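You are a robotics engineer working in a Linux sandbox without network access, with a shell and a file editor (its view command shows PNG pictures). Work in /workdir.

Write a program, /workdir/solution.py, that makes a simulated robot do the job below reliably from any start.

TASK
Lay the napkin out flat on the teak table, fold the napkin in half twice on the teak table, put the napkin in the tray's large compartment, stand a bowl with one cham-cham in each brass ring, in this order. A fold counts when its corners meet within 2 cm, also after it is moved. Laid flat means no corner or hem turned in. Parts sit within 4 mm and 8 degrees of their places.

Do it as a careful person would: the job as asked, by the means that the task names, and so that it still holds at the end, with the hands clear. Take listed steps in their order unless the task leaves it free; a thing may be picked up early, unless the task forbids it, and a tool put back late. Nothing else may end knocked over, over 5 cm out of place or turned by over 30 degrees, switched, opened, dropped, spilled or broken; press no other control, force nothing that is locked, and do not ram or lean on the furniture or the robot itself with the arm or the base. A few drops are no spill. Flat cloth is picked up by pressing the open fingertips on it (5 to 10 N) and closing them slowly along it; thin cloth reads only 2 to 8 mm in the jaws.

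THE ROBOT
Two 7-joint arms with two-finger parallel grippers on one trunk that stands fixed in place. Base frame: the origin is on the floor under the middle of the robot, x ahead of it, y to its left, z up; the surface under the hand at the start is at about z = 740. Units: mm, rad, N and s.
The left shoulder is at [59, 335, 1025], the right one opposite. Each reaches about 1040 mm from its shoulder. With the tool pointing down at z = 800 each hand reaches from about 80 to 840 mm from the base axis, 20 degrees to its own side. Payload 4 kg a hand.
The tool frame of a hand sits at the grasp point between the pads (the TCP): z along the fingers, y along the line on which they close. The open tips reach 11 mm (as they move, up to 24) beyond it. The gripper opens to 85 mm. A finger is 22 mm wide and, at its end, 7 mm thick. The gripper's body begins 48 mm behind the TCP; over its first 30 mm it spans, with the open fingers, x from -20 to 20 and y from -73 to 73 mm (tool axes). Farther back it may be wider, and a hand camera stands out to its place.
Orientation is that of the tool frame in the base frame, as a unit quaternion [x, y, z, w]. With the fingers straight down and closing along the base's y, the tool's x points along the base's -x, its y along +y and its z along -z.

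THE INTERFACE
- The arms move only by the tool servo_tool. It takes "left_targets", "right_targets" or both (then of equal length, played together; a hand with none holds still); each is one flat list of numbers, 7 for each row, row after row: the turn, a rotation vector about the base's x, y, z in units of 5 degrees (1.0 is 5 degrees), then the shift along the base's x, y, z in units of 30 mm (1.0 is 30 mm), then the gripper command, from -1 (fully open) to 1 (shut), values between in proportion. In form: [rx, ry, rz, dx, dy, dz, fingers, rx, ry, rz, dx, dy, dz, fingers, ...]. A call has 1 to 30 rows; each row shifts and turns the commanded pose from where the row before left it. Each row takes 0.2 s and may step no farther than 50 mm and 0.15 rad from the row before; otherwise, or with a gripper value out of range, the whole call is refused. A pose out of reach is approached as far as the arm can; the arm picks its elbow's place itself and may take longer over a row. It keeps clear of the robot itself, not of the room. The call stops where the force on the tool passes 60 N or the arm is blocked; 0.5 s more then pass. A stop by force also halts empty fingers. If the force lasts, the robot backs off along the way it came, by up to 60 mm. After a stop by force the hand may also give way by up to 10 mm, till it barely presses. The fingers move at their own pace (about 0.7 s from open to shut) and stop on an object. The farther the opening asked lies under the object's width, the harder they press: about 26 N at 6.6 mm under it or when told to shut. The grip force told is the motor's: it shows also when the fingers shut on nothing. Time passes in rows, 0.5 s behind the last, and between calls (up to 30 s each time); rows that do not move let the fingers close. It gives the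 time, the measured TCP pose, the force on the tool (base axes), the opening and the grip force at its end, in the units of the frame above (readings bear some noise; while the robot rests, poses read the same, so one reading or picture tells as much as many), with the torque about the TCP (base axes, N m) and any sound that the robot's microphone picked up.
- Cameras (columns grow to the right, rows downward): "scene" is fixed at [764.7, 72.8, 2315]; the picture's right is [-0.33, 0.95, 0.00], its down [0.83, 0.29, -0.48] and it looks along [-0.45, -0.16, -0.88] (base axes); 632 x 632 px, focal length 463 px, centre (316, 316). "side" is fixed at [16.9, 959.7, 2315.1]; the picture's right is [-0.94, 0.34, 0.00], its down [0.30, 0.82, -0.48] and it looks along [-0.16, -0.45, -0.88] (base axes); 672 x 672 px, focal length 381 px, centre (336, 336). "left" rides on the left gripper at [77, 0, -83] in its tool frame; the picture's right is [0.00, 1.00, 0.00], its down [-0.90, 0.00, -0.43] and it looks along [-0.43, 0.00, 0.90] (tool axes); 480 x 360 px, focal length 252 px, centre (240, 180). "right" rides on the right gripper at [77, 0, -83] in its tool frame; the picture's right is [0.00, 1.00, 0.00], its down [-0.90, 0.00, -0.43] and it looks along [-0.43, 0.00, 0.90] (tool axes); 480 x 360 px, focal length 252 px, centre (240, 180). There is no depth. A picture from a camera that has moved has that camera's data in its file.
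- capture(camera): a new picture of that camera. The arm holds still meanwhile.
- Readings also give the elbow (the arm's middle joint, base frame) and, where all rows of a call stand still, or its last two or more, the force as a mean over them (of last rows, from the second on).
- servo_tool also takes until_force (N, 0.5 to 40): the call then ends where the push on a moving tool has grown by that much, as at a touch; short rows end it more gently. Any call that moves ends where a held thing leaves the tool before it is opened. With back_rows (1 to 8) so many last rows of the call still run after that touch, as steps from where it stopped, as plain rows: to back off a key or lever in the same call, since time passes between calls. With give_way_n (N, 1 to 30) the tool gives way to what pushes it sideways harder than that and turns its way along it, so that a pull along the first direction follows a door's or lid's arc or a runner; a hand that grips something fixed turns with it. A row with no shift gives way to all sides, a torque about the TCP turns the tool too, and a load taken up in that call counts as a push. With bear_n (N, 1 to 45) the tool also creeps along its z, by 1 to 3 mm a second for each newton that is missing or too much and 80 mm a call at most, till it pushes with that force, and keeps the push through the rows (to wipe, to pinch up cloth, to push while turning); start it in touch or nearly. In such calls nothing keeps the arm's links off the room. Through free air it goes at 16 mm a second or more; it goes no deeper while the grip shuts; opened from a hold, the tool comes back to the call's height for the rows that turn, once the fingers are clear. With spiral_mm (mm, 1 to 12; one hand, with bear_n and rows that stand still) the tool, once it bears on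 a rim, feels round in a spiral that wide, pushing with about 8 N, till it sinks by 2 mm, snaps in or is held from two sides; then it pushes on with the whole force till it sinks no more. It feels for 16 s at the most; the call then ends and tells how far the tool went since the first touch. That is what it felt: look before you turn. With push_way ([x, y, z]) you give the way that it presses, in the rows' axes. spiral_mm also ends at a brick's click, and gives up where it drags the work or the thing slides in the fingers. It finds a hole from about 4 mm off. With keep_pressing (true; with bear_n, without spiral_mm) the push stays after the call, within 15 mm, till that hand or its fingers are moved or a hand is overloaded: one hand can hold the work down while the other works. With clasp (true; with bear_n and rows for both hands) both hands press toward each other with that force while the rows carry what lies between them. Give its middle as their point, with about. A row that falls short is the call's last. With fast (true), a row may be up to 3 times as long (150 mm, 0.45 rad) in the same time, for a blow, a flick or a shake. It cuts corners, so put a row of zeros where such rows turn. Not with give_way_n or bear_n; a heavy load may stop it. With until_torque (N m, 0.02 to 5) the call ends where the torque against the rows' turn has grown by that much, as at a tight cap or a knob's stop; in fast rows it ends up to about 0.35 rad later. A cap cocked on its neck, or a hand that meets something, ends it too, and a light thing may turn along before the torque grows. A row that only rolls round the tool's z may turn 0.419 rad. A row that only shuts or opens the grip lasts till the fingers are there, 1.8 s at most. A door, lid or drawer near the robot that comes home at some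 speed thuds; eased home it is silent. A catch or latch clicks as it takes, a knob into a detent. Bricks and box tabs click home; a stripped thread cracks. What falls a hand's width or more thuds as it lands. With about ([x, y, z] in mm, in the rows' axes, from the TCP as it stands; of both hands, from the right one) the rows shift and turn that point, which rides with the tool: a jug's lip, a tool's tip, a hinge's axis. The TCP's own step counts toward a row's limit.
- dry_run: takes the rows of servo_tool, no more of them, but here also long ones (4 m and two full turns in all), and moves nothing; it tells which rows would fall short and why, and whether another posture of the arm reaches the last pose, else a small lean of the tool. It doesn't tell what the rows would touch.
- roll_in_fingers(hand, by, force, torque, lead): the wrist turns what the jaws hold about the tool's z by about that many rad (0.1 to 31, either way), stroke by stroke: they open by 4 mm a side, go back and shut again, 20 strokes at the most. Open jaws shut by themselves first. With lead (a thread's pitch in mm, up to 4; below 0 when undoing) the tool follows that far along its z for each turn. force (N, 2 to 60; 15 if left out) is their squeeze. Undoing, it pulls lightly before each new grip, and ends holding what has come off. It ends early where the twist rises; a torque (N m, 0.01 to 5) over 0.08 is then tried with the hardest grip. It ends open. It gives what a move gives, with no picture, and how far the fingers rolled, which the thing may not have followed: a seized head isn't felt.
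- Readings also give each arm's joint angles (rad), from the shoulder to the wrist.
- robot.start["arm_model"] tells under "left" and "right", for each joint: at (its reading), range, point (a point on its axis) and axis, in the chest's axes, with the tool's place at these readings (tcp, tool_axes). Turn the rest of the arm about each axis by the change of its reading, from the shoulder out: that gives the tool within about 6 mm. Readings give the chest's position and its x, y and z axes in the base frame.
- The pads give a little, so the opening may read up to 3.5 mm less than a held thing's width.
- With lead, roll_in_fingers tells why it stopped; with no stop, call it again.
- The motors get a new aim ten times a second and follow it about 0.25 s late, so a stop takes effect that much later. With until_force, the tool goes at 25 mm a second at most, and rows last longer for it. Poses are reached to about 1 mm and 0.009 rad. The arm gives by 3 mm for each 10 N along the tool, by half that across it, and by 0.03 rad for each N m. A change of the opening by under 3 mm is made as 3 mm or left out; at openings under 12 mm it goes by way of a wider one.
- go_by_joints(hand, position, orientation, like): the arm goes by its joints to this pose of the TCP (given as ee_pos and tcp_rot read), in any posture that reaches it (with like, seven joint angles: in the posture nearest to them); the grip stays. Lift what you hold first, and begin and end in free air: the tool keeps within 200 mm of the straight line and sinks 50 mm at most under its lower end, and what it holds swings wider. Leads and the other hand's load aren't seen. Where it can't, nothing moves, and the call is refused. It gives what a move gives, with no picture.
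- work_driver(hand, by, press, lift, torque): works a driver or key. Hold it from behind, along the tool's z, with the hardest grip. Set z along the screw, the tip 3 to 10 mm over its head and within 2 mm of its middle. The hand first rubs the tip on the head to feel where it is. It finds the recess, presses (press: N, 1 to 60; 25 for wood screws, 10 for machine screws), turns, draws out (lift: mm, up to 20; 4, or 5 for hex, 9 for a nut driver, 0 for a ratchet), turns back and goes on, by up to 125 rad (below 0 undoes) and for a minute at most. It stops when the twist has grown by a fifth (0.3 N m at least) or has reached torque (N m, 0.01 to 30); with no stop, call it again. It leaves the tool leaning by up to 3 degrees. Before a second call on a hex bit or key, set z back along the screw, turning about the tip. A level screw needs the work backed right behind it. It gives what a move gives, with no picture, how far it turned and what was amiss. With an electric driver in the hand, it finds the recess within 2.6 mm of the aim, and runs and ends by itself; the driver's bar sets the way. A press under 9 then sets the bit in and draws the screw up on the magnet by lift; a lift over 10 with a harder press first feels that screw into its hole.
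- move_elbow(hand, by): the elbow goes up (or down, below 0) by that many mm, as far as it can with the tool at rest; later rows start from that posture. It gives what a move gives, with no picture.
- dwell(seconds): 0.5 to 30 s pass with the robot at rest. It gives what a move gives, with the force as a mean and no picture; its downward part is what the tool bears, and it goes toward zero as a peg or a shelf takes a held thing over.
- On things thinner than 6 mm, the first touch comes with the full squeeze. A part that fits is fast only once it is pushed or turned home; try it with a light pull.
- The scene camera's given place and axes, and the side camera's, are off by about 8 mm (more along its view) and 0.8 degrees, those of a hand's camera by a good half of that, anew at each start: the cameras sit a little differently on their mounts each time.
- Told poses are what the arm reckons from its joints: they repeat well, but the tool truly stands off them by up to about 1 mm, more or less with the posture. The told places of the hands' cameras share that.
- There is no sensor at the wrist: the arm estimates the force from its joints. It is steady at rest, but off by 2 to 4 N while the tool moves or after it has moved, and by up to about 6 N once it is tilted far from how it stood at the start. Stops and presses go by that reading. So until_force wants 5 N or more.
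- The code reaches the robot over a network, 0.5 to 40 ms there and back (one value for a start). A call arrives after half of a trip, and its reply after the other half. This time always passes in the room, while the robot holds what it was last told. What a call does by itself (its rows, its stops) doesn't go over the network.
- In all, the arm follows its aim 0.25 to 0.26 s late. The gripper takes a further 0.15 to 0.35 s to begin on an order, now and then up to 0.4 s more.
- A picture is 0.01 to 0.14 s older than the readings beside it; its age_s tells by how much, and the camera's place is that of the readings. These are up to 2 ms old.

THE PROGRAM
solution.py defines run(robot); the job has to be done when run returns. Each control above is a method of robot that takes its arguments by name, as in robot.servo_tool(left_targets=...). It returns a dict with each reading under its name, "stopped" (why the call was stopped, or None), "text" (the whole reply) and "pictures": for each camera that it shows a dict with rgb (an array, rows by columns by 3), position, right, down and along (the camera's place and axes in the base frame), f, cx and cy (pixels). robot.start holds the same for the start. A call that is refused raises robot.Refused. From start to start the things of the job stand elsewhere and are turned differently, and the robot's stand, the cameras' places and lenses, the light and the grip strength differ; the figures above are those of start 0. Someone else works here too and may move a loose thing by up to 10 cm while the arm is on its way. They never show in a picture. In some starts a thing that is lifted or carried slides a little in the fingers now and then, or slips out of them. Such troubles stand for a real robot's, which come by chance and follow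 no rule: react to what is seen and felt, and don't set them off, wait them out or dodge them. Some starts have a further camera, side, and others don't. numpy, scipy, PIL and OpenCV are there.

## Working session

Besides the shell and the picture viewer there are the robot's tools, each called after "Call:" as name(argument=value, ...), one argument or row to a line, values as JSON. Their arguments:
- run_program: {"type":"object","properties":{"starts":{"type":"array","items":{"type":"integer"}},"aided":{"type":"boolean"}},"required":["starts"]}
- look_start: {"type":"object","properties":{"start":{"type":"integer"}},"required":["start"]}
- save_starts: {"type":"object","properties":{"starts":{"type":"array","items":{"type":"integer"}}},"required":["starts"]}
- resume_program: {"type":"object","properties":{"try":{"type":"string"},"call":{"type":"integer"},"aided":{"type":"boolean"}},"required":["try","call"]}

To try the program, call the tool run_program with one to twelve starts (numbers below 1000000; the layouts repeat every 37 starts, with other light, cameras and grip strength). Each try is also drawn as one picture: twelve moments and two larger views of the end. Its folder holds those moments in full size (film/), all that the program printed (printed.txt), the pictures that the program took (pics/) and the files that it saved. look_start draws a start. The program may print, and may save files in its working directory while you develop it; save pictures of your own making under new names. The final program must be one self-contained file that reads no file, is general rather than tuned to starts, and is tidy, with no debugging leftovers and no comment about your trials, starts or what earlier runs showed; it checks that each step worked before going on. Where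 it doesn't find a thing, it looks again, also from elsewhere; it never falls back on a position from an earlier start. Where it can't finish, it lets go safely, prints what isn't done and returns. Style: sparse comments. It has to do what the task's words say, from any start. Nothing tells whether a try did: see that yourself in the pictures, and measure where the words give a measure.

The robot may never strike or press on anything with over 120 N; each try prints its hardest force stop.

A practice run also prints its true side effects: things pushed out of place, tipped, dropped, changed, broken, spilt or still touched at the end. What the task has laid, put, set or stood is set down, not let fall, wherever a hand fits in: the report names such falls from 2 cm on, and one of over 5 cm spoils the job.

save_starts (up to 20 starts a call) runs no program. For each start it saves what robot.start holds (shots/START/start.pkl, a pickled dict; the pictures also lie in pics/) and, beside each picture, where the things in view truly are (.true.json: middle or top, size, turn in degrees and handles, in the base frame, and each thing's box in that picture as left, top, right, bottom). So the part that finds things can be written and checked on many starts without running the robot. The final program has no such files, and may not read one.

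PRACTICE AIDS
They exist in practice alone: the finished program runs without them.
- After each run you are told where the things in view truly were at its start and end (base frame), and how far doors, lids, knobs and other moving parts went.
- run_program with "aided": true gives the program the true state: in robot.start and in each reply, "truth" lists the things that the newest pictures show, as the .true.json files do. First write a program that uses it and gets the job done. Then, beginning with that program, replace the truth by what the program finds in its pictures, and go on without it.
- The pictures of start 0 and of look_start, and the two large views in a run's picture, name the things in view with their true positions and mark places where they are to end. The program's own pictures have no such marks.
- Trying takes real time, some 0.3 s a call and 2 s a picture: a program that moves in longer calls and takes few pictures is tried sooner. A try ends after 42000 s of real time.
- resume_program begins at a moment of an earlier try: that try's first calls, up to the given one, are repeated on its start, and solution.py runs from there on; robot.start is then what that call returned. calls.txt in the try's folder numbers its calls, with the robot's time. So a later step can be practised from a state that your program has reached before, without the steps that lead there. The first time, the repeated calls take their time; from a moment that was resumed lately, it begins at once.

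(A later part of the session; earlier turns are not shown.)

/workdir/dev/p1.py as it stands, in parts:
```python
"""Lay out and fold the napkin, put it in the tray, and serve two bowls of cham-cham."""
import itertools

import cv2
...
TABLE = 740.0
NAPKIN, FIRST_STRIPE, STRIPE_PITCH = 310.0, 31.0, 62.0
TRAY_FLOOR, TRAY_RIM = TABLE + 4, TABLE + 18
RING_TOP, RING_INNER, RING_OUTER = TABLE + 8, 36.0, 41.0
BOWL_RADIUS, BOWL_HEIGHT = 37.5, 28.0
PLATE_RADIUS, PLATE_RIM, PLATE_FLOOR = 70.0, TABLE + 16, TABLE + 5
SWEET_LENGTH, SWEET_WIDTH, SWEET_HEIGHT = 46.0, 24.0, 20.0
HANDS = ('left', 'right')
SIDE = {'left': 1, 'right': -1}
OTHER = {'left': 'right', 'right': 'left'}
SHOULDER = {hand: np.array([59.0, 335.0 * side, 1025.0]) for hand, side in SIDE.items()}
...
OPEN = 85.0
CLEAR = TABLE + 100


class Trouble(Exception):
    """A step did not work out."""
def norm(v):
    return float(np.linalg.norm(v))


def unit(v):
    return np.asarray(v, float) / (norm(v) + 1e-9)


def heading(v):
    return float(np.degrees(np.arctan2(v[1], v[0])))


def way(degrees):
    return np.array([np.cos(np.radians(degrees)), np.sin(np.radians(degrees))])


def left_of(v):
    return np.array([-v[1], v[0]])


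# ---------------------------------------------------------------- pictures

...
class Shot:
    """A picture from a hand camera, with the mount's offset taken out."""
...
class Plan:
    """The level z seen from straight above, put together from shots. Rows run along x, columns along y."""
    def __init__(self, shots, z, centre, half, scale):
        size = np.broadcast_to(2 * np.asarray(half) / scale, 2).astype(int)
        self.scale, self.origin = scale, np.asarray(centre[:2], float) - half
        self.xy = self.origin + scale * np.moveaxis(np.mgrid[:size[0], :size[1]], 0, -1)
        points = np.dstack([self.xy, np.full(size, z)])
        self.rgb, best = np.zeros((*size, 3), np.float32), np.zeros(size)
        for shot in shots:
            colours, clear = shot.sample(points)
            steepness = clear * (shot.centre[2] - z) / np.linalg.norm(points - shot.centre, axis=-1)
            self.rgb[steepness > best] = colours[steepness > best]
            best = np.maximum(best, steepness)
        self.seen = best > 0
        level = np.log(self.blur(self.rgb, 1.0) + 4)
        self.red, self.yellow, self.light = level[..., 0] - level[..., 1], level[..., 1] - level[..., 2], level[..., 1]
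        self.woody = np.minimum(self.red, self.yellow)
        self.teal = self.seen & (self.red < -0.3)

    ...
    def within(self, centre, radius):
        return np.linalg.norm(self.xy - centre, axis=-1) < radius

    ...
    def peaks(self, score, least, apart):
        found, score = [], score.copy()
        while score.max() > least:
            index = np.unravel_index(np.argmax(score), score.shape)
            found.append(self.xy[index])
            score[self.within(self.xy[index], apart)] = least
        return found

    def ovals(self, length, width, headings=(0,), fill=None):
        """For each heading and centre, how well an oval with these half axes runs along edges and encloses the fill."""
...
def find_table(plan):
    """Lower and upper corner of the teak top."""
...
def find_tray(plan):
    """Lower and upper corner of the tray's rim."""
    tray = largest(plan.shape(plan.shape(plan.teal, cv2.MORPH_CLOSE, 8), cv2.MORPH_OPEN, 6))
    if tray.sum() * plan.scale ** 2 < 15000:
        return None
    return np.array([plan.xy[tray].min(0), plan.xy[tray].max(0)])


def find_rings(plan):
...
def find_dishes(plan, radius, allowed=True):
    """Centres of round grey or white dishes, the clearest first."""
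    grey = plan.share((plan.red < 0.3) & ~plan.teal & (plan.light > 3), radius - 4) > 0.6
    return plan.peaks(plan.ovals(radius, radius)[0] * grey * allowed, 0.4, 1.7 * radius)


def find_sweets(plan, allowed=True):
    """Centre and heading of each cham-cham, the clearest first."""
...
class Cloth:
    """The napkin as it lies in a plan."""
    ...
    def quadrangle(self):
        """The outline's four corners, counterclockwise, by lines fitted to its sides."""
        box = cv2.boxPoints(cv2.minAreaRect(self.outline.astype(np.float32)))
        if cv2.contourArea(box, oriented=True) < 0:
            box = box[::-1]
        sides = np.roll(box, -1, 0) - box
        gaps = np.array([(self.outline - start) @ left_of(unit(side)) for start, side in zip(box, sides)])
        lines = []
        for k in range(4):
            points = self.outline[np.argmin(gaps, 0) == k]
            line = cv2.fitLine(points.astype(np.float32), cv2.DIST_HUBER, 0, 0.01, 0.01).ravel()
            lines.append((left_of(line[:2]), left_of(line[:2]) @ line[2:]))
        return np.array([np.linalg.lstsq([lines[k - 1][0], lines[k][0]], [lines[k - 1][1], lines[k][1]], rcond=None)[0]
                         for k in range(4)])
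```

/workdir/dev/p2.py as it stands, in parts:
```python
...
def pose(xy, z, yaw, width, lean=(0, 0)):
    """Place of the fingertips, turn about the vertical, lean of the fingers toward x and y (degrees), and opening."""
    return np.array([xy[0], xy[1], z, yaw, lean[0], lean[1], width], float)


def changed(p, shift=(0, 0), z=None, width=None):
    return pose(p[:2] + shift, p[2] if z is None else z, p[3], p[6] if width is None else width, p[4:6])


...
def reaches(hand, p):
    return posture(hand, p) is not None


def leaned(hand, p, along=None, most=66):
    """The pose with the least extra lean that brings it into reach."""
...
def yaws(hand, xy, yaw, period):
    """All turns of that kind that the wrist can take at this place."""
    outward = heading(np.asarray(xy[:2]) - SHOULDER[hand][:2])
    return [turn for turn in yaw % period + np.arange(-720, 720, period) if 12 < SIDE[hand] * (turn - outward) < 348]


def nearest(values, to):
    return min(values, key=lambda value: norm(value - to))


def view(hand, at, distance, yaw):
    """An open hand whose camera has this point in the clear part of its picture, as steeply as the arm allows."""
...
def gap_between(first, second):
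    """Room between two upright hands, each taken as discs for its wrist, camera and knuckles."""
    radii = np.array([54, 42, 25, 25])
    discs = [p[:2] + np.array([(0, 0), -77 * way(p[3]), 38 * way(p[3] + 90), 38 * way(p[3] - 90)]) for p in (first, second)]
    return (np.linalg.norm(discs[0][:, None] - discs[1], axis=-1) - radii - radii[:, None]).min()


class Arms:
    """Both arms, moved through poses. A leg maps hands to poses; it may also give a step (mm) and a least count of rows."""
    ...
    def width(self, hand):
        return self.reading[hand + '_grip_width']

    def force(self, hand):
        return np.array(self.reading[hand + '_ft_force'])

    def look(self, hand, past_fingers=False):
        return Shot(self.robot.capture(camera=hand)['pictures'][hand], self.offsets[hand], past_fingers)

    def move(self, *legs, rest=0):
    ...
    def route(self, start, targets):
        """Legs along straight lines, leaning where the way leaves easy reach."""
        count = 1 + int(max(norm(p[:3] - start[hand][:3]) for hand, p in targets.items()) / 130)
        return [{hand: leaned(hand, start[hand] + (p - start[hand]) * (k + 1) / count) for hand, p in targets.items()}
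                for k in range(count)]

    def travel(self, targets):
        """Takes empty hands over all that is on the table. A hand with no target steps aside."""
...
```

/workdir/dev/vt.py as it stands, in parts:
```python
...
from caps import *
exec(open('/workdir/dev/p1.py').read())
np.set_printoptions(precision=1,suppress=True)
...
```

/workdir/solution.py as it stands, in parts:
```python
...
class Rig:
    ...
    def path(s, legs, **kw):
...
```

```bash
cd /workdir; cat > dev/p3.py <<'E'


# ---------------------------------------------------------------- the table

class Scene:
    """What was last seen on the teak table."""

    def __init__(self, arms):
        self.arms = arms
        self.tray = self.plate = self.napkin = None
        self.bowls, self.shots = [], []
        self.first = [Shot(arms.robot.start['pictures'][hand], arms.offsets[hand]) for hand in HANDS]
        self.table = find_table(Plan(self.first, TABLE, (600, 0), (500, 900), 4))
        if self.table is None:
            self.table = np.array([(300.0, -450.0), (850.0, 450.0)])

    def look_pair(self, centre, spread, distance):
        self.arms.travel({hand: view(hand, np.array([centre[0], centre[1] + spread * side, TABLE]), distance, 90 * side)
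                          for hand, side in SIDE.items()})
        return [self.arms.look(hand) for hand in HANDS]

    def look_at(self, hand, at, distance, yaw=None):
        """A plan of the level of this point, from a camera above it."""
        if yaw is None:
            yaw = nearest(yaws(hand, at, self.arms.pose[hand][3], 10), self.arms.pose[hand][3])
        self.arms.travel({hand: view(hand, at, distance, yaw)})
        return Plan([self.arms.look(hand)], at[2], at, 0.5 * distance, distance / 300)

    def survey(self):
        self.shots = []
        for shift in ((0, 0), (-120, 50), (120, -50)):
            middle = np.array([np.clip(self.table.mean(0)[0] - 60, 450, 640), self.table.mean(0)[1]]) + shift
            self.shots += self.look_pair(middle, 300, 500)
            self.shots += self.look_pair(middle if self.napkin is None or any(shift) else self.napkin, 95, 340)
            missing = self.take_stock()
            if not missing:
                self.first = []
                return
        raise Trouble(f'{missing} cannot be found')

    def take_stock(self):
        """Finds the things in the survey's shots; tells what is missing."""
        if self.first:
            table = find_table(Plan(self.shots + self.first, TABLE, (600, 0), (500, 900), 3))
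            if table is None:
                return 'the teak table'
            self.table = table
        area = self.table.mean(0), (self.table[1] - self.table[0]) / 2 + 30, 1.5
        plan = Plan(self.shots, TRAY_RIM, *area)
        tray, plates = find_tray(plan), find_dishes(plan, PLATE_RADIUS, inside(self.table, plan.xy, 30))
        if tray is None or not plates:
            return 'the tray' if plates else 'the plate'
        self.tray, self.plate = tray, plates[0]
        plan = Plan(self.shots, TABLE + BOWL_HEIGHT, *area)
        self.bowls = find_dishes(plan, BOWL_RADIUS, inside(self.table, plan.xy, 15) & ~plan.within(self.plate, 90))[:2]
        if len(self.bowls) < 2:
            return 'a bowl'
        plan = Plan(self.shots, CLOTH, *area)
        try:
            self.napkin = Cloth(plan, self.off_dishes(plan)).centre
        except Trouble:
            return 'the napkin'

    def dishes(self):
        return [(self.plate, PLATE_RADIUS)] + [(bowl, BOWL_RADIUS) for bowl in self.bowls]

    def off_dishes(self, plan):
        return np.all([inside(self.table, plan.xy, -20)] + [~plan.within(c, radius + 6) for c, radius in self.dishes()], 0)

    def look_at_napkin(self, shots=None):
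        for distance in (340, 340, 440, 520):
            shots = shots or self.look_pair(self.napkin, 0.28 * distance, distance)
            plan = Plan(shots, CLOTH, self.napkin, 260, 1.0)
            cloth = Cloth(plan, self.off_dishes(plan))
            self.napkin, shots = cloth.centre, None
            if cloth.whole:
                break
        return cloth

    def floor(self, xy):
        if inside(self.tray, xy):
            return TRAY_FLOOR
        return PLATE_FLOOR if norm(xy - self.plate) < PLATE_RADIUS - 10 else TABLE

    def free_spot(self, bowl, hands, near, leftmost=-np.inf):
        """The free place nearest to a point where these hands can stand and take this bowl."""
        spots = np.mgrid[tuple(slice(low + 65, high - 65, 10) for low, high in self.table.T)].reshape(2, -1).T
        good = ~inside(self.tray, spots, -70) & (spots[:, 1] > leftmost)
        others = [dish for dish in self.dishes() if norm(dish[0] - bowl) > 30]
        for centre, radius in others + ([] if inside(self.tray, self.napkin) else [(self.napkin, 130)]):
            good &= np.linalg.norm(spots - centre, axis=1) > radius + BOWL_RADIUS + 25
        for hand in hands:
            good &= abs(np.linalg.norm(spots - SHOULDER[hand][:2], axis=1) - 485) < 205
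        if not good.any():
            raise Trouble('there is no free place for a bowl')
        return nearest(spots[good], near)


def inside(box, xy, margin=0):
    return ((xy > box[0] + margin) & (xy < box[1] - margin)).all(-1)


def nearer_hand(xy):
    return 'left' if xy[1] > 0 else 'right'


# ---------------------------------------------------------------- bowls and sweets

class Server:
    """Moves the dishes and the cham-chams."""

    def __init__(self, scene):
        self.scene, self.arms = scene, scene.arms
        self.rings, self.taken_from = [], {}

    def find_bowl(self, hand, index, yaw=None):
        """Looks into a bowl and notes its place; tells how many cham-chams it holds."""
        bowls = self.scene.bowls
        for distance in (210, 380, 210):
            rim = self.scene.floor(bowls[index]) + BOWL_HEIGHT
            plan = self.scene.look_at(hand, np.append(bowls[index], rim), distance, yaw)
            found = find_dishes(plan, BOWL_RADIUS, ~plan.within(bowls[1 - index], 50) & ~plan.within(self.scene.plate, 70))
            if found:
                moved, bowls[index] = norm(found[0] - bowls[index]), found[0]
                if moved < 25 and distance < 300:
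                    plan = Plan(plan.shots, rim - 14, found[0], 60, 0.8)
                    return len(find_sweets(plan, plan.within(found[0], 19)))
        raise Trouble('a bowl is not where it was')

    def find_loose_sweet(self):
        """The hand for a cham-cham that is in no bowl, its centre and its heading."""
        scene = self.scene

        def loose(plan):
            allowed = [inside(scene.table, plan.xy)] + [~plan.within(bowl, BOWL_RADIUS + 8) for bowl in scene.bowls]
            return find_sweets(plan, np.all(allowed, 0))

        def places():
            yield scene.plate
            scene.survey()
            plan = Plan(scene.shots, TABLE + 12, scene.table.mean(0), (scene.table[1] - scene.table[0]) / 2, 1.5)
            yield from (centre for centre, _ in loose(plan))
            yield from (scene.plate, *scene.bowls, (scene.plate + np.mean(scene.bowls, 0)) / 2)

        for place in places():
            hand = nearer_hand(place + (0, 100))
            for distance in (270, 190, 190):
                found = loose(scene.look_at(hand, np.append(place, scene.floor(place) + SWEET_HEIGHT / 2), distance))
                if not found:
                    break
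                centre, along = min(found, key=lambda sweet: norm(sweet[0] - place))
                if distance < 200 and norm(centre - place) < 15:
                    return hand, centre, along
                place = centre
        raise Trouble('no loose cham-cham can be found')

    def take(self, hand, grip, squeezed, thickness):
        """Comes down round a thing, grips it and lifts it just clear of the dishes."""
        arms = self.arms
        above = leaned(hand, changed(grip, z=TABLE + 65))
        arms.move({hand: above}, {hand: changed(grip, z=grip[2] + 22), 'step': 22}, {hand: grip, 'step': 11})
        self.taken_from[hand] = grip
        arms.move({hand: changed(grip, width=squeezed), 'rows': 3}, rest=2)
        if abs(arms.width(hand) - thickness) > 4:
            raise Trouble('the grip missed')
        lift = TABLE + CARRY - self.scene.floor(grip[:2])
        arms.move({hand: changed(grip, z=grip[2] + lift, width=squeezed), 'step': 14})

    def carry(self, hand, to):
        arms = self.arms
        thickness = arms.width(hand)
        arms.move(*(dict(leg, step=32) for leg in arms.route(arms.pose, {hand: to})), rest=2)
        if arms.width(hand) < thickness - 2:
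            raise Trouble('a thing has slipped out')

    def set_down(self, hand, at):
        held = self.arms.pose[hand][6]
        self.arms.move({hand: changed(at, z=at[2] + 7, width=held), 'step': 14},
                       {hand: changed(at, width=held), 'step': 4}, rest=2)
        self.taken_from.pop(hand, None)
        self.arms.move({hand: at, 'rows': 3}, {}, {hand: changed(at, z=at[2] + 30), 'step': 15})

    def put_back(self):
        """Returns whatever a hand still holds to where it came from."""
        for hand, grip in list(self.taken_from.items()):
            del self.taken_from[hand]
            held = self.arms.pose[hand]
            if self.arms.width(hand) > held[6] + 1.5:
                height = grip[2] + TABLE + CARRY - self.scene.floor(grip[:2])
                self.arms.move({hand: changed(held, z=height), 'step': 14})
                self.carry(hand, changed(grip, z=height, width=held[6]))
                self.set_down(hand, grip)

    def fill(self, index):
        """Sees to it that a bowl holds a cham-cham."""
        scene, arms = self.scene, self.arms
        if self.find_bowl(nearer_hand(scene.bowls[index]), index):
            return
        hand, centre, along = self.find_loose_sweet()
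        bowl = scene.bowls[index]
        yaw = nearest(yaws(hand, centre, along, 180), arms.pose[hand][3])
        grip = leaned(hand, pose(centre, scene.floor(centre) + 5, yaw, 40), most=16)
        arms.travel({hand: changed(grip, z=CLEAR)})
        self.take(hand, grip, SWEET_WIDTH - 3, SWEET_WIDTH)
        yaw = nearest(yaws(hand, bowl, yaw, 10), yaw)
        self.carry(hand, leaned(hand, changed(arms.pose[hand], bowl + 45 * way(yaw) - centre) + (0, 0, 0, yaw - grip[3], 0, 0, 0)))
        plan = Plan([arms.look(hand)], scene.floor(bowl) + BOWL_HEIGHT, bowl, 90, 0.8)
        found = find_dishes(plan, BOWL_RADIUS, plan.within(bowl, 40))
        if not found:
            raise Trouble('a bowl is not where it was')
        scene.bowls[index] = found[0]
        down = leaned(hand, pose(found[0], scene.floor(bowl) + 9.5, yaw, 34), most=16)
        self.carry(hand, changed(down, z=arms.pose[hand][2], width=arms.pose[hand][6]))
        self.set_down(hand, down)
        if not self.find_bowl(hand, index):
            raise Trouble('the cham-cham is not in the bowl')

    def bowl_grips(self, hand, index, goal):
        """Poses for taking a bowl and for standing it at the goal, leaning alike so that it stays level."""
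        scene = self.scene
        others = [dish for k, dish in enumerate(scene.dishes()) if k != index + 1]

        def options(place, lean):
            for yaw in yaws(hand, place, 0, 15):
                grip = pose(place, scene.floor(place) + 15, yaw, OPEN, lean * way(yaw))
                fingers = [place + side * 46 * way(yaw + 90) for side in (1, -1)]
                free = all(norm(finger - centre) > radius + 13 for finger in fingers for centre, radius in others)
                across = not inside(scene.tray, place) or abs(way(yaw)[0]) > 0.6
                if free and across and reaches(hand, grip) and reaches(hand, changed(grip, z=grip[2] + CARRY)):
                    yield grip

        for lean in sorted(range(-15, 16, 3), key=abs):
            pairs = list(itertools.product(options(scene.bowls[index], lean), options(goal, lean)))
            if pairs:
                return min(pairs, key=lambda pair: abs(pair[0][3] - pair[1][3]) + 0.3 * abs(pair[1][3] - 160 * SIDE[hand]))

    def move_bowl(self, hand, index, goal, ring=None):
        scene, arms = self.scene, self.arms
        grips = self.bowl_grips(hand, index, goal)
        if grips:
            sweets = self.find_bowl(hand, index, grips[0][3])
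            grips = self.bowl_grips(hand, index, goal)
        if not grips:
            raise Trouble('a bowl cannot be gripped')
        grip, down = grips
        arms.travel({hand: changed(grip, z=CLEAR)})
        self.take(hand, grip, 68, 2 * BOWL_RADIUS)
        held = changed(down, z=arms.pose[hand][2], width=68)
        if ring is not None:
            self.carry(hand, leaned(hand, changed(held, 50 * way(held[3]))))
            found = find_rings(Plan([arms.look(hand)], RING_TOP, goal, 85, 0.5))
            if not found or norm(nearest(found, goal) - goal) > 30:
                raise Trouble('a ring is not where it was')
            goal = self.rings[ring] = nearest(found, goal)
        self.carry(hand, changed(held, goal - held[:2]))
        plan = Plan([arms.look(hand, past_fingers=True)], TABLE + CARRY + BOWL_HEIGHT, goal, 60, 0.5)
        seen = plan.peaks(plan.ovals(BOWL_RADIUS, BOWL_RADIUS)[0] * plan.within(goal, 16), 0.3, 50)
        slide = ((seen[0] - goal) @ way(held[3])) * way(held[3]) if seen else 0
        self.set_down(hand, changed(down, goal - slide - down[:2]))
        scene.bowls[index] = goal
        if self.find_bowl(hand, index, down[3]) < sweets:
            raise Trouble('a cham-cham has left its bowl')

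    def find_places(self):
        """Notes the rings; one that a bowl hides is taken to be where it was, unless the tray has moved."""
        scene = self.scene
        middle = np.array([scene.tray[0, 0] + 55, scene.tray[:, 1].mean(), RING_TOP])
        hand = nearer_hand(middle)
        for yaw in (90, 270, 180):
            self.arms.travel({hand: view(hand, middle, 300, yaw * SIDE[hand])})
            rings = find_rings(Plan([self.arms.look(hand)], RING_TOP, middle, (110, 130), 0.6))
            for bowl in scene.bowls:
                if inside(scene.tray, bowl) and all(norm(bowl - ring) > 50 for ring in rings):
                    rings.append(nearest([ring for ring in self.rings if norm(ring - bowl) < 25] or [bowl], bowl))
            if len(rings) == 2:
                self.rings = sorted(rings, key=lambda ring: ring[1])
                return
        raise Trouble('the rings cannot be found')

    def stand(self, index, ring):
        """Takes a bowl to a ring, by way of the table where no hand reaches both, until it sits in its middle."""
        scene = self.scene
        for _ in range(4):
            bowl, goal = scene.bowls[index], self.rings[ring]
            hands = [hand for hand in (nearer_hand(goal), OTHER[nearer_hand(goal)]) if self.bowl_grips(hand, index, goal)]
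            if not hands:
                self.move_bowl(nearer_hand(bowl), index, scene.free_spot(bowl, HANDS, (bowl + goal) / 2))
                continue
            self.move_bowl(hands[0], index, goal, ring)
            if norm(scene.bowls[index] - self.rings[ring]) < 3.2:
                return
        raise Trouble('a bowl does not sit in its ring')

    def serve(self):
        scene = self.scene
        scene.survey()
        for index in (0, 1):
            self.fill(index)
        self.find_places()
        order = min(((0, 1), (1, 0)), key=lambda order: sum(
            np.sqrt(norm(scene.bowls[index] - ring)) for index, ring in zip(order, self.rings)))
        for ring, index in enumerate(order):
            if norm(scene.bowls[index] - self.rings[ring]) > 3.2:
                self.stand(index, ring)
        for ring, index in enumerate(order):
            sweets = self.find_bowl(nearer_hand(self.rings[ring]), index)
            if sweets != 1 or norm(scene.bowls[index] - self.rings[ring]) > 6:
                raise Trouble('a ring is not served')

    def push_plate(self, by):
        """Slides the plate to the left with shut fingers."""
        hand = 'left'
        plan = self.scene.look_at(hand, np.append(self.scene.plate, PLATE_RIM), 300, 180)
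        found = find_dishes(plan, PLATE_RADIUS)
        if not found or norm(found[0] - self.scene.plate) > 15:
            raise Trouble('the plate is not where it was')
        start = leaned(hand, pose(found[0] - (0, PLATE_RADIUS + 17), TABLE + 7, 180, 0))
        end = leaned(hand, changed(start, (0, by + 9)))
        self.arms.travel({hand: changed(start, z=CLEAR)})
        self.arms.move({hand: changed(start, z=TABLE + 35)}, {hand: start, 'step': 14}, {hand: end, 'step': 5}, {},
                       {hand: changed(end, (0, -8)), 'step': 8})
        self.scene.plate = found[0] + (0, by)
E
cat > dev/p4.py <<'E'


# ---------------------------------------------------------------- the napkin

class Hold:
    """The hands that hold the napkin, side by side and moved as one."""

    def __init__(self, grips, turn):
        self.yaw = {hand: grip[3] + turn for hand, grip in grips.items()}
        self.half = norm(grips['left'][:2] - grips['right'][:2]) / 2 if len(grips) == 2 else 0

    def at(self, xy, height, width=0, step=30):
        leg = {'step': step}
        for hand, yaw in self.yaw.items():
            place = np.asarray(xy) + (0, SIDE[hand] * self.half)
            leg[hand] = leaned(hand, pose(place, CLOTH + height, nearest(yaws(hand, place, yaw, 5), yaw), width))
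        return leg

    def laying(self, end, ahead, hanging, drag, low):
        """Legs that brush the hanging edge on to the table and lay the rest after it, ending low over the end."""
        curve = ((0, 1.1), (0.2, 0.92), (0.42, 0.78), (0.64, 0.58), (0.83, 0.35), (0.95, 0.16), (1, 0))
        return [self.at(end - (1 - done) * (hanging + drag) * ahead, max(height * hanging, low), step=25 if done < 0.9 else 14)
                for done, height in curve]


class Folder:
    """Spreads, folds and stows the napkin."""

    def __init__(self, scene, server):
        self.scene, self.arms, self.server = scene, scene.arms, server
        self.pushed, self.tried = 0.0, []

    @property
    def front(self):
        """Where the near hem of the flat napkin is to lie."""
        return max(self.scene.table[0, 0] + 35, min(300, self.scene.table[1, 0] - 470))

    def in_the_way(self, centre, radius):
        """How far a dish has to go to the left to leave a lane for the napkin beside the tray."""
        beside = self.front - 40 - radius < centre[0] < self.front + NAPKIN + 60 + radius
        return beside * max(0.0, self.scene.tray[1, 1] + LANE - (centre[1] - radius))

    @property
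    def lane(self):
        return self.scene.tray[1, 1] + (LANE - max(self.in_the_way(*dish) for dish in self.scene.dishes())) / 2

    def clear_lane(self):
        """Tells whether anything had to be moved."""
        scene, moved = self.scene, False
        for index, bowl in enumerate(scene.bowls):
            if self.in_the_way(bowl, BOWL_RADIUS) > 12:
                hand = nearer_hand(bowl + (0, 200))
                spot = scene.free_spot(bowl, [hand], bowl, scene.tray[1, 1] + LANE + BOWL_RADIUS)
                self.server.move_bowl(hand, index, spot)
                moved = True
        by = min(self.in_the_way(scene.plate, PLATE_RADIUS), 40 - self.pushed)
        if by > 12:
            self.server.push_plate(by)
            self.pushed, moved = self.pushed + by, True
        return moved

    def pinch(self, grips):
        """Presses the open fingertips on the cloth and closes them along it."""
        arms = self.arms
        level = {hand: grip[2] - 2.6 for hand, grip in grips.items()}

        def at(height=0.0, width=None, **pace):
            return dict({hand: changed(grip, z=level[hand] + height, width=width) for hand, grip in grips.items()}, **pace)

        arms.travel({hand: leaned(hand, changed(grip, z=CLEAR)) for hand, grip in grips.items()})
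        arms.move(at(28), rest=2)
        unloaded = {hand: arms.force(hand)[2] for hand in grips}
        arms.move(at(6, step=12), at(), rest=2)
        for hand in grips:
            missing = 8 - (arms.force(hand)[2] - unloaded[hand])
            level[hand] -= np.clip(0.3 * missing, -4, 2) * (abs(missing) > 2.5)
        opening = max(grip[6] for grip in grips.values())
        arms.move(at(), *(at(0, width) for width in np.linspace(opening, 13, int(opening / 6.5))[1:]), at(1.6, 0), at(3.6, 0),
                  rest=3)
        if min(arms.width(hand) for hand in grips) < 1.2:
            raise Trouble('the pinch missed the cloth')
        arms.move(at(25, 0, step=9))

    def tip_grips(self, cloth, hand, corner):
        """Pinches at a tip with both fingertips on the cloth."""
        outer = corner.place + 19 * corner.inward
        for turn in range(-45, 46, 15):
            closing = way(heading(corner.inward) + turn)
            if cloth.plan.at(cloth.mask, [outer + 50 * closing + k * left_of(closing) for k in (-6, 0, 6)]).min() > 0.5:
                for yaw in yaws(hand, outer, heading(closing) + 90, 180):
                    grip = pose(outer + 23 * closing, CLOTH, yaw, 46)
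                    for along, most in ((way(yaw), 12), (None, 4)):
                        with contextlib.suppress(Trouble):
                            yield turn, leaned(hand, grip, along, most)
                            break

    def choose_pinches(self, cloth):
        """Pinches at two tips that are likely to be the ends of one hem, and whether that hem lies straight in front."""
        choices = []
        for first, second in itertools.permutations(cloth.corners, 2):
            chord, arc = first.place - second.place, (second.index - first.index) % len(cloth.outline)
            if not 110 < norm(chord) < NAPKIN + 25:
                continue
            tips = dict(zip(HANDS, (first, second) if chord[1] > 0 else (second, first)))
            straight = chord[1] > 0.7 * NAPKIN and arc < norm(chord) + 20 and norm(chord) > NAPKIN - 20
            cost = abs(arc - NAPKIN) / 150 + 0.8 * (1 - abs(unit(chord)[1])) + 0.001 * (first.place + second.place)[0]
            cost -= sum(tip.square + max(tip.pattern, 0) for tip in tips.values())
            cost += 0.4 * sum(norm(tip.place - place) < 15 for tip in tips.values() for place in self.tried)
            options = [list(self.tip_grips(cloth, hand, tip)) for hand, tip in tips.items()]
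            for (left_turn, left), (right_turn, right) in itertools.product(*options):
                if gap_between(left, right) > 12 and left[1] > right[1]:
                    turns = abs(left_turn - 45 * straight) + abs(right_turn + 45 * straight)
                    choices.append((cost + 0.003 * turns + 0.0003 * (left[3] - right[3]), left, right, tips, straight))
        if not choices:
            return None, False
        _, left, right, tips, straight = min(choices, key=lambda choice: choice[0])
        self.tried = [tip.place for tip in tips.values()] + self.tried[:2]
        return {'left': left, 'right': right}, straight and all(tip.clean for tip in tips.values())

    def stretch(self, hold, xy, height):
        """Takes the hands apart until the cloth between them is just taut."""
        pulls = []
        hold.half -= 7
        self.arms.move(hold.at(xy, height))
        while hold.half < NAPKIN / 2 - 6 and all(self.arms.width(hand) > 0.5 for hand in HANDS):
            hold.half += 4
            self.arms.move(hold.at(xy, height))
            pulls.append((self.arms.force('right')[1] - self.arms.force('left')[1]) / 2)
            tension = pulls[-1] - np.median(pulls[:-1] or pulls)
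            if tension > 2.3:
                hold.half -= (tension - 1) / 1.2
                return

    def spread(self, cloth):
        """Hangs the napkin up by two tips and lays it out: away from the robot, then by the near hem toward it."""
        grips, by_near_hem = self.choose_pinches(cloth)
        if grips is None:
            return self.toss(cloth)
        self.pinch(grips)
        hold = Hold(grips, 90 - heading(grips['left'][:2] - grips['right'][:2]))
        if by_near_hem:
            end, ahead, hanging, low = np.array([self.front + 59, self.lane]), way(180), NAPKIN - 59, 0
        else:
            end, ahead, hanging, low = np.array([self.front + 295, self.lane]), way(0), NAPKIN - 40, 14
        start = end - (hanging + 35) * ahead
        here = (grips['left'][:2] + grips['right'][:2]) / 2
        self.arms.move(hold.at((here[0] + 0.3 * (start[0] - here[0]), self.lane), 120), hold.at(start, 1.1 * hanging, step=36))
        self.stretch(hold, start, 1.1 * hanging)
        self.arms.move(*hold.laying(end, ahead, hanging, 35, low))
        self.arms.move(*(hold.at(end + width / 2 * ahead, low - 1, width) for width in range(7, 43, 7)), {}, {},
                       hold.at(end + 21 * ahead, 60, 42))

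    def toss(self, cloth):
        """Lifts the napkin by one tip and draws it out, so that it lies in a new way."""
        tips = sorted(cloth.corners, key=lambda tip: any(norm(tip.place - place) < 15 for place in self.tried) - tip.square)
        for tip, hand in itertools.product(tips, (nearer_hand(cloth.centre), OTHER[nearer_hand(cloth.centre)])):
            for _, grip in sorted(self.tip_grips(cloth, hand, tip), key=lambda option: abs(option[0])):
                self.tried = [tip.place] + self.tried[:3]
                self.pinch({hand: grip})
                return self.draw_out({hand: grip})
        raise Trouble('the napkin offers no place to pinch')

    def draw_out(self, grips):
        hold, end = Hold(grips, 0), np.array([self.front + 300, self.lane])
        if len(grips) == 2:
            hold.half = min(hold.half, NAPKIN / 2 - 20)
        self.arms.move(hold.at(end - (250, 0), 200), *hold.laying(end, way(0), 330, -50, 14))
        self.arms.move(hold.at(end, 14, 40), {}, {}, hold.at(end + (20, 0), 60, 40))

    def let_go(self):
        """Lays down cloth that a hand still holds."""
        grips = {hand: p for hand, p in self.arms.pose.items() if p[6] < 1 and self.arms.width(hand) > 0.5}
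        if grips and min(p[2] for p in grips.values()) > CLOTH + 40:
            others = [hand for hand in HANDS if hand not in grips]
            for hand in others:
                self.arms.move({hand: leaned(hand, changed(self.arms.pose[hand], (0, 200 * SIDE[hand]), CLEAR + 150, OPEN))})
            self.draw_out(grips)

    def lay_flat(self):
        for _ in range(10):
            self.scene.survey()
            cloth = self.scene.look_at_napkin(None if self.clear_lane() else self.scene.shots[-2:])
            if cloth.lies_flat() and abs(cloth.centre[1] - self.lane) < 40 and abs(cloth.skew()) < 20:
                if cloth.centre[0] < self.front + NAPKIN / 2 + 50:
                    return cloth
            try:
                self.spread(cloth)
            except Trouble as trouble:
                recover(self, trouble)
        raise Trouble('the napkin does not lie flat')

    def fold(self, grips, turn, end, ahead):
        """Lifts the napkin by its middle line, so that the halves hang together, and lays them down."""
        self.pinch(grips)
        hold = Hold(grips, turn)
        hanging = (NAPKIN - max(grip[6] for grip in grips.values())) / 2
        here = np.mean([grip[:2] for grip in grips.values()], 0)
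        self.arms.move(hold.at(here, hanging + 22, step=20), hold.at(end - (hanging + FOLD_DRAG) * ahead, hanging + 22, step=20),
                       *hold.laying(end, ahead, hanging, FOLD_DRAG, 14))
        self.arms.move(dict(hold.at(end + 12 * ahead, 14, 24), rows=2), {}, {}, hold.at(end + 43 * ahead, 13, 24, step=12),
                       hold.at(end + 43 * ahead, 60, 24))

    def fold_first(self, cloth):
        near_right, far_right, far_left, near_left = cloth.quadrangle()
        along = unit(far_right + far_left - near_right - near_left)
        middles = {'left': (near_left + far_left) / 2, 'right': (near_right + far_right) / 2}
        grips = {}
        for hand, side in SIDE.items():
            yaw = heading(along) + 90 * side
            grips[hand] = leaned(hand, pose(middles[hand] - 15 * way(yaw) + FIRST_BIAS * along, CLOTH, yaw, 46), way(yaw), 12)
        self.fold(grips, -heading(along), np.array([max(self.compartment[0] - 70, self.front), self.lane]), way(180))

    def single_grip(self, spot, closing, width, goal):
        """A pinch, for the hand that best reaches both it and the goal."""
        hand = min(HANDS, key=lambda hand: max(norm(place - SHOULDER[hand][:2]) for place in (spot, goal)))
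        yaw = nearest(yaws(hand, spot, heading(closing) + 90, 180), 180 * SIDE[hand])
        return {hand: leaned(hand, pose(spot, CLOTH + 1, yaw, width), way(yaw), 20)}

    def fold_second(self, cloth):
        corners = cloth.quadrangle()
        ahead = unit(corners[:2].sum(0) - corners[2:].sum(0))
        spot = corners.mean(0) + SECOND_BIAS * ahead
        end = np.array([self.compartment[0], self.scene.tray[1, 1] + 70])
        self.fold(self.single_grip(spot, ahead, 55, end), -90 - heading(ahead), end, way(-90))

    @property
    def compartment(self):
        low, high = self.scene.tray
        return np.array([high[0] - (high[1] - low[1]) / 2, (low[1] + high[1]) / 2])

    def stow(self, cloth):
        """Draws the folded napkin by its crease over the rim and into the large compartment."""
        corners = cloth.quadrangle()
        ahead = unit(corners[:2].sum(0) - corners[2:].sum(0))
        end = self.compartment - (0, 66)
        grips = self.single_grip(corners[:2].mean(0) - STOW_IN * ahead, ahead, STOW_WIDTH, end)
        self.pinch(grips)
        hold = Hold(grips, -90 - heading(ahead))
        entry = np.array([end[0], self.scene.tray[1, 1]])
        self.arms.move(hold.at(entry, 42, step=12), hold.at(end + (0, 40), 36, step=16), hold.at(end, 14, step=10))
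        self.arms.move(dict(hold.at(end - (0, 8), 14, 24), rows=2), {}, {}, hold.at(end - (0, 14), 22, 24, step=8),
                       hold.at(end - (0, 30), 30, 24, step=8), hold.at(end - (0, 30), 70, 24))

    def fold_and_stow(self):
        scene = self.scene
        self.fold_first(self.lay_flat())
        cloth = scene.look_at_napkin()
        self.fold_second(cloth)
        cloth = scene.look_at_napkin()
        self.stow(cloth)
        scene.napkin = self.compartment
        cloth = scene.look_at_napkin()


def recover(folder, trouble):
    """Sets down what the hands hold, opens them and takes them up."""
    print('Trying again:', trouble)
    arms = folder.arms
    for step in (folder.server.put_back, folder.let_go):
        with contextlib.suppress(Trouble):
            step()
    for hand in HANDS:
        with contextlib.suppress(Trouble):
            p = arms.pose[hand]
            arms.move({hand: changed(p, z=p[2] + 3, width=min(OPEN, max(p[6], arms.width(hand) + 12, 34))), 'rows': 2}, rest=2)


def run(robot):
    scene = Scene(Arms(robot))
    server = Server(scene)
    folder = Folder(scene, server)
    folder.fold_and_stow()
    server.serve()
E
python3 - <<'E'
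s=open('/workdir/dev/p1.py').read()
s=s.replace("import itertools\n","import contextlib\nimport itertools\n")
s=s.replace("CLEAR = TABLE + 100\n","CLEAR, CARRY = TABLE + 100, 38.0\nCLOTH, LANE = TABLE + 1.4, 355.0\nFOLD_DRAG, FIRST_BIAS, SECOND_BIAS, STOW_IN, STOW_WIDTH = 45, 0, 0, 18, 46\n")
s=s.replace("self.scale, self.origin = scale, np.asarray(centre[:2], float) - half","self.shots, self.scale, self.origin = shots, scale, np.asarray(centre[:2], float) - half")
s=s.replace("""        sides = np.roll(box, -1, 0) - box
""","""        box = np.roll(box, -np.argmax((np.roll(box, -1, 0) - box)[:, 0] / np.linalg.norm(np.roll(box, -1, 0) - box, axis=1)), 0)
        sides = np.roll(box, -1, 0) - box
""")
s=s.replace('"""The outline\'s four corners, counterclockwise, by lines fitted to its sides."""','"""The corners near right, far right, far left and near left, by lines fitted to the sides."""')
s+='''
    def skew(self):
        corners = self.quadrangle()
        return heading(corners[1:3].sum(0) - corners[::3].sum(0))

    def lies_flat(self):
        corners = self.quadrangle()
        sides = np.linalg.norm(np.roll(corners, -1, 0) - corners, axis=1)
        cut = max(np.linalg.norm(self.outline - corner, axis=1).min() for corner in corners)
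        return self.whole and abs(sides - NAPKIN - 3).max() < 12 and cut < 9 and self.area > 0.96 * NAPKIN ** 2
'''
open('/workdir/dev/p1.py','w').write(s)
E
cat > dev/tail.py <<'E'


# ======== practice only
import os, pickle, time, traceback, functools
np.set_printoptions(precision=1, suppress=True, linewidth=200)
LOG = open('log.txt', 'w', buffering=1)
RUN, START = int(os.path.basename(os.getcwd()).split('_')[0]), int(os.getcwd().split('start')[-1].split('_')[0])
D = dict(n=0, depth=0, calls=0, truth={}, step='', t=0, scene=None)
def log(*a): print(' ' * D['depth'] + ' '.join(str(x) for x in a), file=LOG)
def meet(q):
    q = np.array(q); return [round(norm(q[i] - q[j])) for i, j in ((0, 1), (1, 2), (2, 3), (3, 0), (0, 2), (1, 3))]
class Proxy:
    def __init__(s, r): s.r = r; s.start = r.start; s.Refused = r.Refused
    def __getattr__(s, name):
        def call(**kw):
            D['calls'] += 1; rep = getattr(s.r, name)(**kw); D['t'] = rep.get('time', D['t'])
            if name == 'capture':
                h = kw['camera']; f = f"cap_{D['n']:03d}_{h}_{D['step']}.pkl"; D['n'] += 1
                pickle.dump(dict(D['arms'].reading, **rep, offsets=D['arms'].offsets), open(f, 'wb'))
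                for t in rep.get('truth', []): D['truth'][t['name']] = [u for u in rep['truth'] if u['name'] == t['name']]
                log(f"#{D['calls']}", f)
            else:
                hs = [h for h in HANDS if h + '_targets' in kw or kw.get('hand') == h]
                odd = [l[:200] for l in rep['text'].split('\n') if 'out of reach' in l or 'sound' in l or 'heard' in l]
                log(f"#{D['calls']}", name[:5], rep['time'], *(f"{h[0]} {np.array(rep[h + '_ee_pos'])} F{np.array(rep[h + '_ft_force'])} w{rep[h + '_grip_width']}/{rep[h + '_grip_force']}" for h in hs), rep['stopped'] or '', odd or '')
            return rep
        return call
def traced(cls, *names):
    for name in names:
        def wrap(f, name=name):
            @functools.wraps(f)
            def g(s, *a, **k):
                if name in ('spread', 'fold_first', 'fold_second', 'stow', 'serve') and D['scene']:
                    save = dict(offsets=D['arms'].offsets, pose=D['arms'].pose, **{x: getattr(D['scene'], x) for x in ('table', 'tray', 'plate', 'bowls', 'napkin')})
                    pickle.dump(save, open(f"state_{D['calls']}_{name}.pkl", 'wb'))
                log('>', name, *[x for x in a if isinstance(x, (str, int, float, dict, np.ndarray))]); D['depth'] += 1; old = D['step']; D['step'] = name
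                try: r = f(s, *a, **k)
                except Trouble as e: log('TROUBLE', e); raise
                finally: D['depth'] -= 1; D['step'] = old
                T = D['truth']
                if name == 'look_at_napkin':
                    log('= cloth', r.centre, 'area %.3f' % (r.area / NAPKIN ** 2), r.whole, 'flat', r.lies_flat(), 'quad', r.quadrangle().round().astype(int).tolist(), [(k.place.round().astype(int).tolist(), round(k.square, 2), round(k.pattern, 2)) for k in r.corners])
                    if 'napkin' in T: t = T['napkin'][0]; log('= TRUE', np.array(t['own_corners']).astype(int).tolist(), t['lies_open'], t['top_z'], 'meet', meet(t['own_corners']))
                    D['looks'] = D.get('looks', 0) + 1
                    pickle.dump(dict(rgb=r.plan.rgb.astype('u1'), origin=r.plan.origin, outline=r.outline, corners=[(k.place, k.square, k.pattern) for k in r.corners], truth=T.get('napkin'), after=D.get('last', '')), open(f"cloth_{D['looks']:02d}.pkl", 'wb'))
                elif name == 'survey':
                    log('= table', s.table.ravel(), 'tray', s.tray.ravel(), 'plate', s.plate, 'bowls', *s.bowls, 'napkin', s.napkin)
                    log('= TRUE', {n: [t['centre'][:2] for t in T.get(n, [])] for n in ('teal tray', 'sweets plate', 'steel katori bowl')})
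                elif name == 'find_bowl': log('= bowl', s.scene.bowls[a[1]], r, 'rings', *s.rings, 'TRUE', [t['centre'] for t in T.get('steel katori bowl', [])])
                elif r is not None and name != 'lay_flat': log('=', r)
                if name in ('spread', 'toss', 'fold_first', 'fold_second', 'stow'): D['last'] = name
                return r
            return g
        setattr(cls, name, wrap(getattr(cls, name)))
traced(Scene, 'survey', 'look_at_napkin')
traced(Server, 'find_bowl', 'find_loose_sweet', 'fill', 'move_bowl', 'find_places', 'stand', 'serve', 'push_plate', 'put_back')
traced(Folder, 'pinch', 'choose_pinches', 'stretch', 'spread', 'toss', 'let_go', 'fold_first', 'fold_second', 'stow')
_arms, _scene = Arms.__init__, Scene.__init__
def _a(s, robot): D['arms'] = s; _arms(s, robot)
def _s(s, arms): D['scene'] = s; _scene(s, arms)
Arms.__init__, Scene.__init__ = _a, _s
_run = run
def run(robot):
    t = time.time()
    try: globals().get('trial', _run)(Proxy(robot))
    except Exception as e: log(traceback.format_exc()); print('EXC', repr(e))
    log('real', round(time.time() - t))
E
cat > dev/mk.sh <<'E'
#!/bin/bash
cd /workdir; cat dev/p1.py dev/p2.py dev/p3.py dev/p4.py dev/tail.py "$@" > solution.py; python3 -m py_compile solution.py && wc -l solution.py
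E
chmod +x dev/mk.sh; dev/mk.sh; python3 -c "import pyflakes" 2>&1
```

```text
1179 solution.py
Traceback (most recent call last):
  File "<string>", line 1, in <module>
    import pyflakes
ModuleNotFoundError: No module named 'pyflakes'
```

```bash
cd /workdir; cat > dev/x1.py <<'E'
def trial(robot):
    scene = Scene(Arms(robot)); server = Server(scene); folder = Folder(scene, server)
    if START in (7, 11): server.serve()
    else: folder.fold_and_stow()
E
dev/mk.sh dev/x1.py
```

```text
1183 solution.py
```

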